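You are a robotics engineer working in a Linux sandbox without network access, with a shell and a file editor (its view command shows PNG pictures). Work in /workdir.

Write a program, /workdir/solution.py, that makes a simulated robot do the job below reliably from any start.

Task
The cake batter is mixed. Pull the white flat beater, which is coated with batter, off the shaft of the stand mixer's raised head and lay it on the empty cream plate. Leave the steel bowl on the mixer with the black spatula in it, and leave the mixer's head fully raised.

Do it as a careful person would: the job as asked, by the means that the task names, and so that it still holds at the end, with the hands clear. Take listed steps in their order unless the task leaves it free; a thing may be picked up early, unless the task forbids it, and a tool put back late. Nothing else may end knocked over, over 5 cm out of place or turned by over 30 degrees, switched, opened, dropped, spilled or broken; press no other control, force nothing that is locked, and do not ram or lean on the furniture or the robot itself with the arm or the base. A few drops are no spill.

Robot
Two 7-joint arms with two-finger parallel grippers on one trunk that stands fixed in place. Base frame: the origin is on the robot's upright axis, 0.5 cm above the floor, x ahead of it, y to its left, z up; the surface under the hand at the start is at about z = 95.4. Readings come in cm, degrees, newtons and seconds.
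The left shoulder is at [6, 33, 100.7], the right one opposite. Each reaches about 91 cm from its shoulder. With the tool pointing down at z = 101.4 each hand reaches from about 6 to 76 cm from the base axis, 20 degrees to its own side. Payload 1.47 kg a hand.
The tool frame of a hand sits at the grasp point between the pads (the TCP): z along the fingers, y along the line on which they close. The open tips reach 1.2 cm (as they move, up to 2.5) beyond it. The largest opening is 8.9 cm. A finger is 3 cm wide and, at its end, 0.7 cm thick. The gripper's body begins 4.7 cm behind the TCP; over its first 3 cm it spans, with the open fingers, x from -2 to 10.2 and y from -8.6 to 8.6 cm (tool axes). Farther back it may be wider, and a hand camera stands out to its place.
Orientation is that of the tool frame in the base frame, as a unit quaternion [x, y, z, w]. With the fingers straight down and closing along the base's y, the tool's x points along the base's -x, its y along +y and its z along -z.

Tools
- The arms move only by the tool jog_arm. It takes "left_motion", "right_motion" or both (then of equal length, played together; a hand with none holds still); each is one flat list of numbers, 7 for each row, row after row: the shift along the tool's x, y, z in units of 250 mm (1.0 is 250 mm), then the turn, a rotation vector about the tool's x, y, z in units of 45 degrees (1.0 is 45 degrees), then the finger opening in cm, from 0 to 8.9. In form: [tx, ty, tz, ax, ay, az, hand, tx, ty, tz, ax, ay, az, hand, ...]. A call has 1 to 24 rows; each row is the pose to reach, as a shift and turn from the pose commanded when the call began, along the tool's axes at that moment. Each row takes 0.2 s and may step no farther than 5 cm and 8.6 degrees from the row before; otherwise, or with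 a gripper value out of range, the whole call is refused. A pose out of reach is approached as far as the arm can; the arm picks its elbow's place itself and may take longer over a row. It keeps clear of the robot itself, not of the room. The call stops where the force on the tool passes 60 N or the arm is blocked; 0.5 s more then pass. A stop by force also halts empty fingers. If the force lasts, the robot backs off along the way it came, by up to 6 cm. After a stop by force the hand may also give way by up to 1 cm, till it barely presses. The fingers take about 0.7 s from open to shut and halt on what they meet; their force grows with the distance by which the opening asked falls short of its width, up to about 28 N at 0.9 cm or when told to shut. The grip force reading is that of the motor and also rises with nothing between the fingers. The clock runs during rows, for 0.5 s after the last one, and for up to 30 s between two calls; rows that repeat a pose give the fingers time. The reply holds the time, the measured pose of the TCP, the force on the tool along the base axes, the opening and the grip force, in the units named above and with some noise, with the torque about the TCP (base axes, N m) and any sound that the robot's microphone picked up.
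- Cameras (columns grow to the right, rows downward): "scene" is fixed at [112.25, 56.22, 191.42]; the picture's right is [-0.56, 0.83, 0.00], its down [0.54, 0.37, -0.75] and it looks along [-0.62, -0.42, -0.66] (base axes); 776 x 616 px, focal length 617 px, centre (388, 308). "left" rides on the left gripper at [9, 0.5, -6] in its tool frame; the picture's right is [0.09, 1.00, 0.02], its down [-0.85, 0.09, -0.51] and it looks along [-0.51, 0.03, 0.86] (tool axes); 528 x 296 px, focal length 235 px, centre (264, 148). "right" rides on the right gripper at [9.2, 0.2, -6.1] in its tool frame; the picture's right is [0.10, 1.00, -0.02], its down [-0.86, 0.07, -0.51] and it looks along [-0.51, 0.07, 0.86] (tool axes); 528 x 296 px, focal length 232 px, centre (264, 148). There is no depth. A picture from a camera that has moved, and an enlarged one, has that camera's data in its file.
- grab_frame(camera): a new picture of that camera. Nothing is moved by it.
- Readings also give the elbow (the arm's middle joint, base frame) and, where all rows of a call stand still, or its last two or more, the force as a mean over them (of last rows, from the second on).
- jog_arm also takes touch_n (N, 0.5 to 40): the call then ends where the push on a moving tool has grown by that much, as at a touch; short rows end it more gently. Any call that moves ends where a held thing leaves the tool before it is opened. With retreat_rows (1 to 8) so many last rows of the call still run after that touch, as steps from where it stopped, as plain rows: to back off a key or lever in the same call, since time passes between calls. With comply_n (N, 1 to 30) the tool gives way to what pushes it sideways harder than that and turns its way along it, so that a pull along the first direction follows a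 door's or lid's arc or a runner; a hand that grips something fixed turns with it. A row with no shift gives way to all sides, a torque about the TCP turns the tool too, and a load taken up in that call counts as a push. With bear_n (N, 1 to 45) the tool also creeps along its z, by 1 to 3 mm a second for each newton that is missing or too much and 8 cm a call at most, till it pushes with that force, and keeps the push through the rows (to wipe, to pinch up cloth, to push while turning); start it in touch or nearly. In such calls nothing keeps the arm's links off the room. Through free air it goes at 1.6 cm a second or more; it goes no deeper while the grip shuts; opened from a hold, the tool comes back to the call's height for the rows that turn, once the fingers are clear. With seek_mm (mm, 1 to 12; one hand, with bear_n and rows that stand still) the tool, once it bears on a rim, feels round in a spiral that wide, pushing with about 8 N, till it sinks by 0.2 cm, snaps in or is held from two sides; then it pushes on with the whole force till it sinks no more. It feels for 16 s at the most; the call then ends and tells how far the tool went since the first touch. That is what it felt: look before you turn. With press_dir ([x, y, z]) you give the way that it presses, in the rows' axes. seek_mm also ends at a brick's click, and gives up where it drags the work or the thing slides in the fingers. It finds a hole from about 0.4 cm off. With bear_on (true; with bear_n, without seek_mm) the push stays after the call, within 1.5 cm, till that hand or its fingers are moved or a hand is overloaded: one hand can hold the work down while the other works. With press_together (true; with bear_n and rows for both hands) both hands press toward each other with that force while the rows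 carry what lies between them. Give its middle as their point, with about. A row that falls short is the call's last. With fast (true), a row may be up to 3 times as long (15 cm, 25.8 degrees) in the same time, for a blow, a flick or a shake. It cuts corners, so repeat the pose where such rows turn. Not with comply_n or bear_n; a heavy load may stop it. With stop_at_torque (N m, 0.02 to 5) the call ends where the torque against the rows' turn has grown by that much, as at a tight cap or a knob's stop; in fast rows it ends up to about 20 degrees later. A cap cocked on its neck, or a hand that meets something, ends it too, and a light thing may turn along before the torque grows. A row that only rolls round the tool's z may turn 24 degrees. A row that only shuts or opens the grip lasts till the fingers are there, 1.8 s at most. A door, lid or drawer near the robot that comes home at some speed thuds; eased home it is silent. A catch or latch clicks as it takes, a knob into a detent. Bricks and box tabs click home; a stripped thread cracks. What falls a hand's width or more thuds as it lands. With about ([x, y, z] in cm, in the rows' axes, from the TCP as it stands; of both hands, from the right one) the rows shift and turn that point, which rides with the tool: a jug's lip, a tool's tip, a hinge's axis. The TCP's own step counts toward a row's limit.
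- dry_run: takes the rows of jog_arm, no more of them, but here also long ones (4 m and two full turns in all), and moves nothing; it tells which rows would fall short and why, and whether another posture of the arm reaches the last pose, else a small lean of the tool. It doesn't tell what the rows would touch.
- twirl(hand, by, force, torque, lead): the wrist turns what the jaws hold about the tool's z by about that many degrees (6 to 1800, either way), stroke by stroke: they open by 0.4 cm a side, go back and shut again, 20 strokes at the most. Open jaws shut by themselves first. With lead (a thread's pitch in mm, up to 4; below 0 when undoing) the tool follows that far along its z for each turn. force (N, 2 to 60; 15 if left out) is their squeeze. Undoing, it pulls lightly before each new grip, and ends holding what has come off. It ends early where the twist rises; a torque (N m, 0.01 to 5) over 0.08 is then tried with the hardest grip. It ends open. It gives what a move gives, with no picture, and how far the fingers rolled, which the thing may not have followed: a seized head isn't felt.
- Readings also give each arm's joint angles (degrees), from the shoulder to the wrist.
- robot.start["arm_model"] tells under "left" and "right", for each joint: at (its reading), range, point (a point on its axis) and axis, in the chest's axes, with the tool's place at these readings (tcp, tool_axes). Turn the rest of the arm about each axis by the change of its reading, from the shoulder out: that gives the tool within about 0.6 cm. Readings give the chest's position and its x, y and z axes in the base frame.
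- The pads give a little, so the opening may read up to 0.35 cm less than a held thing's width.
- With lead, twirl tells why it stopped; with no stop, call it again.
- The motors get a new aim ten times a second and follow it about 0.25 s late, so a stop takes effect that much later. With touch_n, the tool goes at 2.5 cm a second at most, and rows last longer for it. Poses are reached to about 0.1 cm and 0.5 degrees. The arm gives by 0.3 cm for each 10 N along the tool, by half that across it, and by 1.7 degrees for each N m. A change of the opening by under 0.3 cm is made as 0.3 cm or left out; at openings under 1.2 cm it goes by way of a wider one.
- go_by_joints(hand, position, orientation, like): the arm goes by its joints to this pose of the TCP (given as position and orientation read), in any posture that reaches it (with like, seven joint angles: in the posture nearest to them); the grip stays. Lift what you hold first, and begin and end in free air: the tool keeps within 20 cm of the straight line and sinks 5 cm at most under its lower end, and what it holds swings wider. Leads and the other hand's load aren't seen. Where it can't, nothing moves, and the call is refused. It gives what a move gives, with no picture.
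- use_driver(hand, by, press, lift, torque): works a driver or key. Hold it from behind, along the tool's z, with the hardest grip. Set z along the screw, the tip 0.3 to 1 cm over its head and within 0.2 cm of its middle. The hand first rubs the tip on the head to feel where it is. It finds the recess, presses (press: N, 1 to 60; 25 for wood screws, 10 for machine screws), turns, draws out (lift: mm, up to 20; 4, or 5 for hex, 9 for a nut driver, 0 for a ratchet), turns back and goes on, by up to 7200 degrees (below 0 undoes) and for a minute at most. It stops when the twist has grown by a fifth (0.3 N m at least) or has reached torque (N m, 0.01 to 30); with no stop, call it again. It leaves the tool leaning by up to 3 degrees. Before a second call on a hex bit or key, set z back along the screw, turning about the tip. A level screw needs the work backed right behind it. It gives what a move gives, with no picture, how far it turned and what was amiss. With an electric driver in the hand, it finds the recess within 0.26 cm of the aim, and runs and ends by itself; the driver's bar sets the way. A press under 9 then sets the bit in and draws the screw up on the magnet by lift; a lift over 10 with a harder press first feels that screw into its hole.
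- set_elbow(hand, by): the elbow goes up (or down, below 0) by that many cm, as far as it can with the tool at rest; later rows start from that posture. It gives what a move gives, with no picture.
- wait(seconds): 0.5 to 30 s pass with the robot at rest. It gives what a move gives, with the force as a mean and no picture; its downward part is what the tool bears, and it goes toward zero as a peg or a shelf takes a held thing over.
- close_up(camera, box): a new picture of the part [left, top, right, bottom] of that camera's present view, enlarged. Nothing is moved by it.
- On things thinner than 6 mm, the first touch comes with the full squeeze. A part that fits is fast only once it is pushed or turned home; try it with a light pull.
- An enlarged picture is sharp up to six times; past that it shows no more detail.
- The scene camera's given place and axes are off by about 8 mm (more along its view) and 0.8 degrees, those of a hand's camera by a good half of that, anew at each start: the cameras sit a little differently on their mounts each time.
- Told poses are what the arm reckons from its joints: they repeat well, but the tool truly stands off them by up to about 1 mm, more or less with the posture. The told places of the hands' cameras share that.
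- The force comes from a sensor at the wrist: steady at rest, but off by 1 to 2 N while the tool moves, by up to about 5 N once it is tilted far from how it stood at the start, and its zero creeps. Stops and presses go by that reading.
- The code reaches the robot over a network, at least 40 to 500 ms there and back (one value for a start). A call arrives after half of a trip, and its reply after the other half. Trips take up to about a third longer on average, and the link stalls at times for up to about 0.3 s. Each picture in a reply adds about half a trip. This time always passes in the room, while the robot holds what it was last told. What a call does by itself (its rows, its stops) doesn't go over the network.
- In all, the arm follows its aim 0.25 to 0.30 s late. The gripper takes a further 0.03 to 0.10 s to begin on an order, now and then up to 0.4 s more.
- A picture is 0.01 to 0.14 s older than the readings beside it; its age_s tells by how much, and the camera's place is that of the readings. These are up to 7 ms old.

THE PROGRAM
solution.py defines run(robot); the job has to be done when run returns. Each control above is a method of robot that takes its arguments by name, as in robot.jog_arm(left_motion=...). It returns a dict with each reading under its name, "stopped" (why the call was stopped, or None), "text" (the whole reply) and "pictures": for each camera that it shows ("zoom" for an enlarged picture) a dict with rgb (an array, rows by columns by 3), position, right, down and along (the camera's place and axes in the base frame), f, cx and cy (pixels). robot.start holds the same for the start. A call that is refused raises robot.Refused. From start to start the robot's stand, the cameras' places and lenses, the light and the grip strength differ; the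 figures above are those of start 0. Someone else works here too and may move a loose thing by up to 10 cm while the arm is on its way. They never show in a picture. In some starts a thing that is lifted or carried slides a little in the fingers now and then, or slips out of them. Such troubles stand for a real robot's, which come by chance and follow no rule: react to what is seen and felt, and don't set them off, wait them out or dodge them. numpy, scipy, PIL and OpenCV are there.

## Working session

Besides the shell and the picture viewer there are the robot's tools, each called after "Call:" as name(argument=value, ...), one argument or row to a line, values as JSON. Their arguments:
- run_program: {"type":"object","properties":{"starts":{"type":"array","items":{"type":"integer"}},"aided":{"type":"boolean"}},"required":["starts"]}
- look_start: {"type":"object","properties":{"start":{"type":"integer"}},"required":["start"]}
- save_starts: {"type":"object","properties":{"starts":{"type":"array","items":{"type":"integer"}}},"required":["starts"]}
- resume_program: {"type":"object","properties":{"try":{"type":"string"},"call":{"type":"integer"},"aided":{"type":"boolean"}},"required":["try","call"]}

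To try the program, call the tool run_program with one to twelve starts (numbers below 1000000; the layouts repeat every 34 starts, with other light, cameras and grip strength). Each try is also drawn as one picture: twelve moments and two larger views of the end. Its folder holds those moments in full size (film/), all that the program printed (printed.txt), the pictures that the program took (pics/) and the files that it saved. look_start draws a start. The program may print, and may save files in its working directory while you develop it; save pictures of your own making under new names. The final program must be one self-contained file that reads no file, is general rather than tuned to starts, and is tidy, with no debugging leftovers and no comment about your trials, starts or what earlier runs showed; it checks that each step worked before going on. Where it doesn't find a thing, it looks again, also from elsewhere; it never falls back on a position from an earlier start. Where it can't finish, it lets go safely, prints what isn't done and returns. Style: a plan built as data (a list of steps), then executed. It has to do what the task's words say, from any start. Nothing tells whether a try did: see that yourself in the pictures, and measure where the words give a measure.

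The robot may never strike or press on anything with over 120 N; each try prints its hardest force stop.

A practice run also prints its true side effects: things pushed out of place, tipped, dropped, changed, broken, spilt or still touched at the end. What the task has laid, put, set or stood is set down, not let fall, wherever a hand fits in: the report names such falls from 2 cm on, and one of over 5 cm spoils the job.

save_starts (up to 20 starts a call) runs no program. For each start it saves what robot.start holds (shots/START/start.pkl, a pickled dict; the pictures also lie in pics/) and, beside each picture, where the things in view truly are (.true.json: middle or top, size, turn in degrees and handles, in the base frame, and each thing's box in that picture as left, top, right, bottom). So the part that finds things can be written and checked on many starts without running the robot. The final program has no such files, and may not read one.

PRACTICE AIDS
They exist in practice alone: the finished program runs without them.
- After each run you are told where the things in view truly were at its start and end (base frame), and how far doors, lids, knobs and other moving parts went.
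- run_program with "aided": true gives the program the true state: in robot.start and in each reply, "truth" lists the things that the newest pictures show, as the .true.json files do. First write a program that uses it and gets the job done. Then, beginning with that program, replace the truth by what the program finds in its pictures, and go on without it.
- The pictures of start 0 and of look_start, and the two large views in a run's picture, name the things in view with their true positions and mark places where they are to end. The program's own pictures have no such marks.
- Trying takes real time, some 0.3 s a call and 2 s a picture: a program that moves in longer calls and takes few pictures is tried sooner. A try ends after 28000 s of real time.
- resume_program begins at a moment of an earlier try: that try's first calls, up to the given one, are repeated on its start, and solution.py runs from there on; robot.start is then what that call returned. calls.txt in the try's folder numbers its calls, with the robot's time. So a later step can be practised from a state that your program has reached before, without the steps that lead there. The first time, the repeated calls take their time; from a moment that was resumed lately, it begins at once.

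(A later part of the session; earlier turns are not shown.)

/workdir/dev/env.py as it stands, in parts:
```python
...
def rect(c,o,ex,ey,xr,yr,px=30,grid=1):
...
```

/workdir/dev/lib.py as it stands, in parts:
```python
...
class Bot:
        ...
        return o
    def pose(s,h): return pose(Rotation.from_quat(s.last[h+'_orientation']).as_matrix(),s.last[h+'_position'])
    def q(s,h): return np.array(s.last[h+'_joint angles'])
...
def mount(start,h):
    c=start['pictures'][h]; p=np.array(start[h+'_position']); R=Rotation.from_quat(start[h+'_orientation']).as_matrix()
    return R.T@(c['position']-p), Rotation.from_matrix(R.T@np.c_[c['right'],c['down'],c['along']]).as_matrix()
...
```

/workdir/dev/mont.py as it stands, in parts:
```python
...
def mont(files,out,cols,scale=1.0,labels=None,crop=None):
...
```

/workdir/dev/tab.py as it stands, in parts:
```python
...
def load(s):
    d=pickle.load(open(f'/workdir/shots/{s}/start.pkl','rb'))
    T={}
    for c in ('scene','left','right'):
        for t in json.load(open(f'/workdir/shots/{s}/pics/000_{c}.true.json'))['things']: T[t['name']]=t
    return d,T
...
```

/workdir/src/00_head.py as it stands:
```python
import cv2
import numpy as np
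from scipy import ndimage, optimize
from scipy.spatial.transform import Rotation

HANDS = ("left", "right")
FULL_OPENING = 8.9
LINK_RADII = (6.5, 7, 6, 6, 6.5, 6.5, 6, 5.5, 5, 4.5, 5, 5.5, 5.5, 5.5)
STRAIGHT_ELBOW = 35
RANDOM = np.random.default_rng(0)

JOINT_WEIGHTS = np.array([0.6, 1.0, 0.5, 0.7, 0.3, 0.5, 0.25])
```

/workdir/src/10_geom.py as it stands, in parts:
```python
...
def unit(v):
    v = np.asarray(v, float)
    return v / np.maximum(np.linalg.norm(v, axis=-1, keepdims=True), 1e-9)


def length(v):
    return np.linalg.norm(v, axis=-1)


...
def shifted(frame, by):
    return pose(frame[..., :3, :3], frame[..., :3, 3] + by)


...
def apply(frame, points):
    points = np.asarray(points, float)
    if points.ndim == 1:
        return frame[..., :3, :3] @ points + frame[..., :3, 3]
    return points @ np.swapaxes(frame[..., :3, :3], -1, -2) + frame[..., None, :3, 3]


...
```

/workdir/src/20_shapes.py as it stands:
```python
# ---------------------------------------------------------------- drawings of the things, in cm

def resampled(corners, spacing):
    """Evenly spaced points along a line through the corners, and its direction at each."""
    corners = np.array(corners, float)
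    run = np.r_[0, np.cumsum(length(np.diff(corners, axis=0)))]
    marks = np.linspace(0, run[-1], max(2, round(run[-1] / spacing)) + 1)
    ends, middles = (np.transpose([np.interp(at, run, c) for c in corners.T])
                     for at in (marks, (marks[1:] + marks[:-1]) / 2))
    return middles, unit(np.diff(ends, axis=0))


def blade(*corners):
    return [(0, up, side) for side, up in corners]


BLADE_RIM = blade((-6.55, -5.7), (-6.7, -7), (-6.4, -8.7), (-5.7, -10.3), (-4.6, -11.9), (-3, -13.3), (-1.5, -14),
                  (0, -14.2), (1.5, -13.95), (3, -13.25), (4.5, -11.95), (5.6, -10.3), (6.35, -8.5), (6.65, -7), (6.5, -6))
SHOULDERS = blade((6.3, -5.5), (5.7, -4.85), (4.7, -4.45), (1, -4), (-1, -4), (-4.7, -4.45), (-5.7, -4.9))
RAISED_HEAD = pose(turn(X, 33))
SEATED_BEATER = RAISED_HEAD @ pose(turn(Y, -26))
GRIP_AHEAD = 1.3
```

```bash
cd /workdir; cat > src/25_vision.py <<'E'
# ---------------------------------------------------------------- seeing

class View:
    """A picture with its camera. Slack is how far (cm) what it shows may lie off by the camera's own error."""

    def __init__(self, picture, slack, correction=(0, 0, 0)):
        self.rgb, self.slack = picture["rgb"], slack
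        self.f, self.centre = picture["f"], np.array([picture["cx"], picture["cy"]])
        axes = np.c_[picture["right"], picture["down"], picture["along"]]
        self.frame = pose(axes, np.add(picture["position"], correction))
        self.fields = {}

    def project(self, points):
        local = apply(np.linalg.inv(self.frame), points)
        return self.centre + self.f * local[..., :2] / np.maximum(local[..., 2:], 1)

    def edges(self, blur):
        """Each pixel's edge direction as a vector at twice its angle, about 1 long on a clear edge."""
        level = int(round(2 * np.log2(max(blur, 0.7))))
        if level not in self.fields:
            blur = 2 ** (level / 2)
            fine = max(0.8, 0.35 * blur)
            tones = np.log(self.rgb.astype(np.float32) + 25) @ TONE_MIX
            tones = cv2.GaussianBlur(tones, (0, 0), fine)
            dx, dy = (cv2.Sobel(tones, -1, *order) / 8 for order in ((1, 0), (0, 1)))
            tensor = np.stack([(dx * dx - dy * dy).sum(2), (2 * dx * dy).sum(2), (dx * dx + dy * dy).sum(2)], 2)
            near = cv2.GaussianBlur(tensor, (0, 0), blur)
            wide = cv2.GaussianBlur(tensor[..., 2], (0, 0), 2 * blur + 1)
            floor = 0.02 ** 2 / (fine * blur)
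            self.fields[level] = near[..., :2] / np.sqrt((near[..., 2] + floor) * (2 * wide + floor))[..., None]
        return self.fields[level]

    def sample(self, field, local):
        """A field's values where points of the camera's frame appear."""
        depth = np.where(local[..., 2:] > 1, local[..., 2:], 1e-3)
        where = np.clip(self.centre - 0.5 + self.f * local[..., :2] / depth, -9, 9999).astype(np.float32)
        return cv2.remap(field, where, None, cv2.INTER_LINEAR)

    def match(self, outline, frames, scales, tolerance):
        """How well the outline lies on the picture's edges, in each of the frames: about 1 at best, 0 by chance."""
        local = (np.linalg.inv(self.frame) @ frames).astype(np.float32)
        field = self.edges(tolerance * self.f / max(np.median(length(local[:, :3, 3])), 5))
        axes = local[:, :3, :3].transpose(0, 2, 1)
        scales = np.reshape(scales, (-1, 1, 1)).astype(np.float32)
        points = scales * (outline[:, :3] @ axes) + local[:, None, :3, 3]
        normals = np.cross(points, outline[:, 3:6] @ axes)
        normals /= length(normals)[..., None] + 1e-6
        side = np.sign(np.sum(normals * (outline[:, 6:9] @ axes), -1, keepdims=True))
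        found = self.sample(field, points + side * scales * outline[:, 9:] * normals)
        a, b = normals[..., 0], normals[..., 1]
        return np.mean((found[..., 0] * (a * a - b * b) + found[..., 1] * 2 * a * b) / (a * a + b * b + 1e-6), 1)


def climb(score, guess, spread, tolerances):
    """The parameters near a guess that score best, by sampling ever closer round the best samples."""
    mean, shape = np.array(guess, float), np.diag(np.square(spread))
    for tolerance in tolerances:
        for _ in range(8):
            samples = RANDOM.multivariate_normal(mean, shape, 30 * len(mean), method="eigh")
            best = samples[np.argsort(-score(samples, tolerance))[:len(samples) // 6]]
            shape = 0.35 * shape + 0.65 * (best - mean).T @ (best - mean) / len(best)
            mean = best.mean(0)
        shape *= 3
    return mean


def fit(outline, views, frame, scale, spread, tolerances):
    """Fit an outline to the views; gives its frame, its scale and its match in each view.

    Spread is the doubt about the guess: shifts along and turns about its own axes, and scale.
    """
    free = np.flatnonzero(spread)

    def placed(samples):
        change = np.zeros((len(samples), 7))
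        change[:, free] = samples[:, :len(free)]
        return frame @ pose(Rotation.from_rotvec(change[:, 3:6], degrees=True).as_matrix(), change[:, :3]), scale + change[:, 6]

    def matches(samples, tolerance):
        frames, scales = placed(samples)
        errors = samples[:, len(free):].reshape(len(samples), -1, 2)
        return np.array([view.match(outline, shifted(frames, view.slack * errors[:, k] @ view.frame[:3, :2].T), scales, tolerance)
                         for k, view in enumerate(views)])

    def score(samples, tolerance):
        return matches(samples, tolerance).sum(0) - 0.015 * np.sum(samples[:, len(free):] ** 2, 1)

    spread = np.r_[np.take(spread, free), np.full(2 * len(views), 0.7)]
    best = climb(score, np.zeros(len(spread)), spread, tolerances)[None]
    frames, scales = placed(best)
    return frames[0], scales[0], matches(best, tolerances[-1])[:, 0]


def search(outline, views, low, high, variants, count=4, step=1.5):
    """The likeliest frames and scales of an outline in a region, out of some (axes, scale) variants."""
    grid = np.stack(np.meshgrid(*(np.arange(a, b + step, step) for a, b in zip(low, high)), indexing="ij"), -1)
    parts = np.array_split(grid.reshape(-1, 3), grid.size // 6000 + 1)
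    totals = np.zeros((len(variants),) + grid.shape[:3])
    for total, (axes, scale) in zip(totals, variants):
        for view in views:
            found = [view.match(outline, pose(np.tile(axes, (len(part), 1, 1)), part), scale, 0.4 * step) for part in parts]
            total += ndimage.maximum_filter(np.concatenate(found).reshape(total.shape), 1 + 2 * round(view.slack / step))
    best = totals.max(0)
    peaks = np.argwhere(best == ndimage.maximum_filter(best, 5))
    peaks = [tuple(peak) for peak in peaks[np.argsort(-best[tuple(peaks.T)])[:count]]]
    chosen = [variants[np.argmax(totals[(slice(None),) + peak])] for peak in peaks]
    return [(pose(axes, grid[peak]), scale) for peak, (axes, scale) in zip(peaks, chosen)]


E
cat >> src/00_head.py <<'E'
TONE_MIX = np.float32([[0.33, 0.8, 0.8], [0.33, 0.8, -0.8], [0.33, -1.6, 0]])

E
cat > dev/t.py <<'E'
exec(open('dev/env.py').read())
ims=[]
for h in HANDS:
  acc=[]
  for s in ALL:
    d,T=load(s); c=d['pictures'][h]; P=pose(Rotation.from_quat(d[h+'_orientation']).as_matrix(),d[h+'_position'])
    if s in (0,1,2,3): print(mount(d,h)[0],mount(d,h)[1][:,2],c['f'])
    acc.append([np.array(rect(c,apply(P,[0,sg*4.445,0]),P[:3,0],P[:3,2],(-3,3),(-5,3),50)) for sg in (-1,1)]+[np.array(rect(c,apply(P,[1.5,0,0]),P[:3,1],P[:3,2],(-9,9),(-5,3),50))])
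  ims.append(Image.fromarray(np.hstack([np.clip(np.median([a[k] for a in acc],0)*1.6,0,255).astype(np.uint8) for k in range(3)])))
T,S=pickle.load(open('runs/006_start10/shots.pkl','rb'))
ims.append(Image.fromarray(np.hstack([(255*(S[k][1]['rgb'][150:]/255.)**.5).astype(np.uint8) for k in (0,2)])).resize((1500,207)))
mont(ims,'dev/m1.png',1)
E
python3 dev/t.py
```

```text
[ 9.08  0.56 -6.07] [-0.51  0.02  0.86] 234.8
[ 9.2  -0.08 -6.32] [-0.49  0.07  0.87] 193.1
[ 9.17  0.16 -6.14] [-0.54  0.05  0.84] 239.9
[ 8.94  0.36 -6.06] [-0.57 -0.04  0.82] 234.5
[ 9.25  0.18 -6.09] [-0.51  0.06  0.86] 231.8
[ 8.46  0.21 -6.08] [-0.57  0.07  0.82] 226.7
[ 9.08  0.5  -6.06] [-0.47 -0.01  0.88] 203.2
[ 8.97  0.45 -6.41] [-0.52 -0.03  0.85] 208.1
```

View /workdir/dev/m1.png

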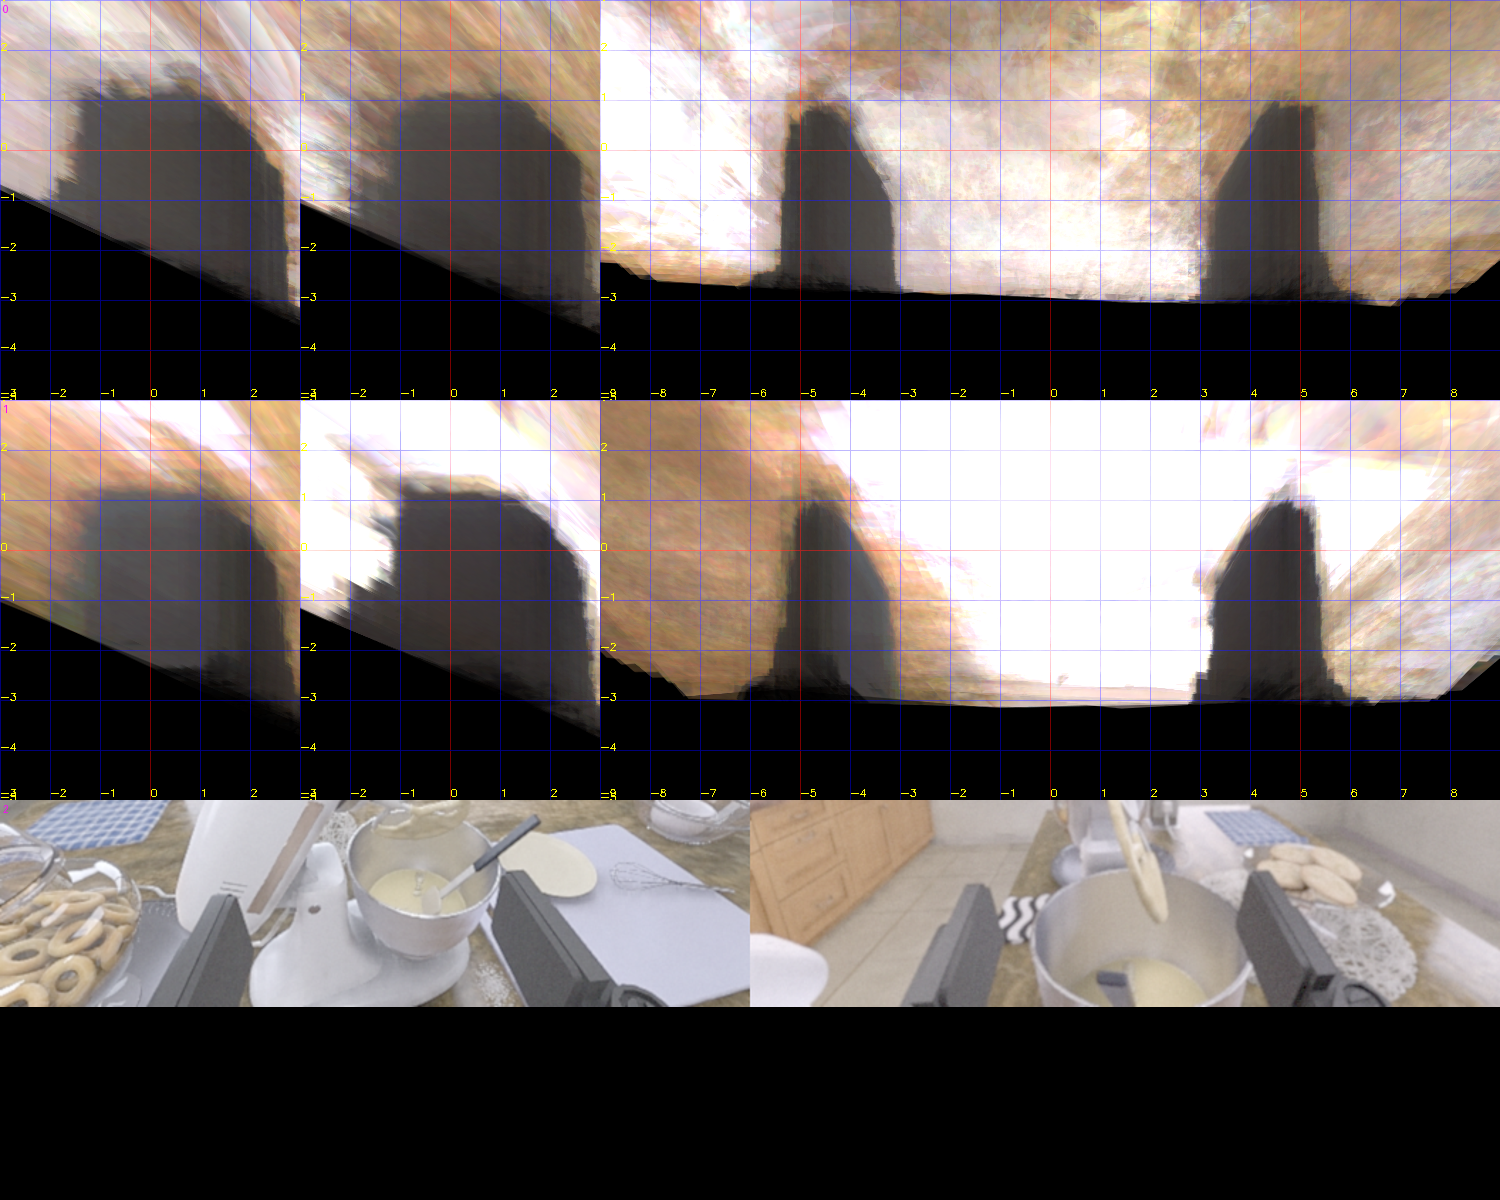

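```bash
cd /workdir; python3 - <<'E'
s=open('src/20_shapes.py').read()
s=s.replace('''def blade(*corners):''','''def edge(corners, spacing, radius=0.0, away_from=(0, 0, 0)):
    """Outline rows (point, direction, outward, radius) for a sharp edge, or for one side of a round bar."""
    points, directions = resampled(corners, spacing)
    return np.float32(np.c_[points, directions, points - away_from, np.full(len(points), radius)])


def bar(corners, spacing, radius):
    """Outline rows for both sides of a round bar."""
    return np.vstack([edge(corners, spacing, side * radius, (31, 17, 23)) for side in (-1, 1)])


def hoop(centre, radius, first, second, start=0, end=360):
    angles = np.radians(np.linspace(start, end, 61))[:, None]
    return centre + radius * (np.cos(angles) * first + np.sin(angles) * second)


def fingers(opening):
    corners = np.array([(-1.5, 0, -1.2), (-1.5, 0, 1.2), (1.5, 0, 1.2), (1.5, 0.7, 1.2), (1.5, 0.7, -1.8)]) + opening / 2 * Y
    return np.vstack([edge(corners[k:k + 2] * (1, side, 1), spacing)
                      for side in (-1, 1) for k, spacing in enumerate((0.3, 0.25, 0.12, 0.3))])


def blade(*corners):''')
open('src/20_shapes.py','w').write(s)
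E
cat > dev/t.py <<'E'
exec(open('dev/env.py').read())
def fg(p):
    hw,zt,t0,t1,dz=p
    corners = np.array([(-hw, 0, -1.2), (-hw, 0, zt), (hw, 0, zt), (hw, t0, zt-dz), (hw, t1, -1.8)]) + 4.445 * Y
    return np.vstack([edge(corners[k:k + 2] * (1, side, 1), spacing) for side in (-1, 1) for k, spacing in enumerate((0.3, 0.25, 0.12, 0.3))])
D=[]
for s in ALL:
    d,T=load(s)
    for h in HANDS: D.append((View(d['pictures'][h],0),pose(Rotation.from_quat(d[h+'_orientation']).as_matrix(),d[h+'_position'])))
p=np.array([1.5,1.2,.7,.8,0])
for it in range(3):
    t=time.time(); R=[fit(fg(p),[v],P,1,[.3,.3,.3,0,0,0,0],[.2,.1,.05]) for v,P in D]
    off=np.array([(np.linalg.inv(P)@r[0])[:3,3] for r,(v,P) in zip(R,D)]); sc=np.array([r[2][0] for r in R])
    print(p,off.mean(0),off.std(0),np.percentile(sc,[0,10,50,90]),np.percentile(length(off),[0,10,50,90,100]),time.time()-t)
    p=optimize.minimize(lambda p:-np.mean([v.match(fg(p),r[0][None],1,.05)[0] for r,(v,P) in zip(R,D)]),p,method='Powell',options=dict(xtol=.01,maxiter=3),bounds=[(1.2,1.7),(1.,1.4),(.4,1),(.4,1.3),(-.2,.4)]).x
def draw(v,out,F,s,im=None,col=(255,0,0),k=1):
    if im is None: im=cv2.resize(v.rgb,None,fx=k,fy=k,interpolation=cv2.INTER_CUBIC)
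    P=apply(F,s*out[:,:3]); n=unit(np.cross(P-v.frame[:3,3],out[:,3:6]@F[:3,:3].T)); sd=np.sign(np.sum(n*(out[:,6:9]@F[:3,:3].T),1,keepdims=True))
    for q in v.project(P+sd*n*s*out[:,9:])*k: cv2.circle(im,tuple(int(x) for x in np.clip(q,-99,9999)),1,col,-1)
    return im
o=np.argsort(sc)
mont([Image.fromarray(draw(D[i][0],fg(p),R[i][0],1)[170:]) for i in list(o[:6])+list(o[30:36])],'dev/m1.png',3)
E
python3 dev/t.py; sed -n '/^def draw/,/return im/p' dev/t.py >> dev/env.py
```

```text
[1.5 1.2 0.7 0.8 0. ] [ 0.08  0.   -0.12] [0.37 0.28 0.54] [0.51 0.74 0.81 0.87] [0.1  0.28 0.55 1.05 2.01] 4.547023057937622
[ 1.45  1.22  0.69  0.89 -0.02] [ 0.07  0.01 -0.11] [0.36 0.28 0.53] [0.49 0.75 0.83 0.89] [0.11 0.27 0.55 1.01 2.02] 1.702601432800293
[ 1.44  1.22  0.7   0.9  -0.04] [ 0.07  0.01 -0.12] [0.36 0.28 0.53] [0.49 0.74 0.83 0.89] [0.1  0.27 0.55 1.02 2.02] 1.7392840385437012
```

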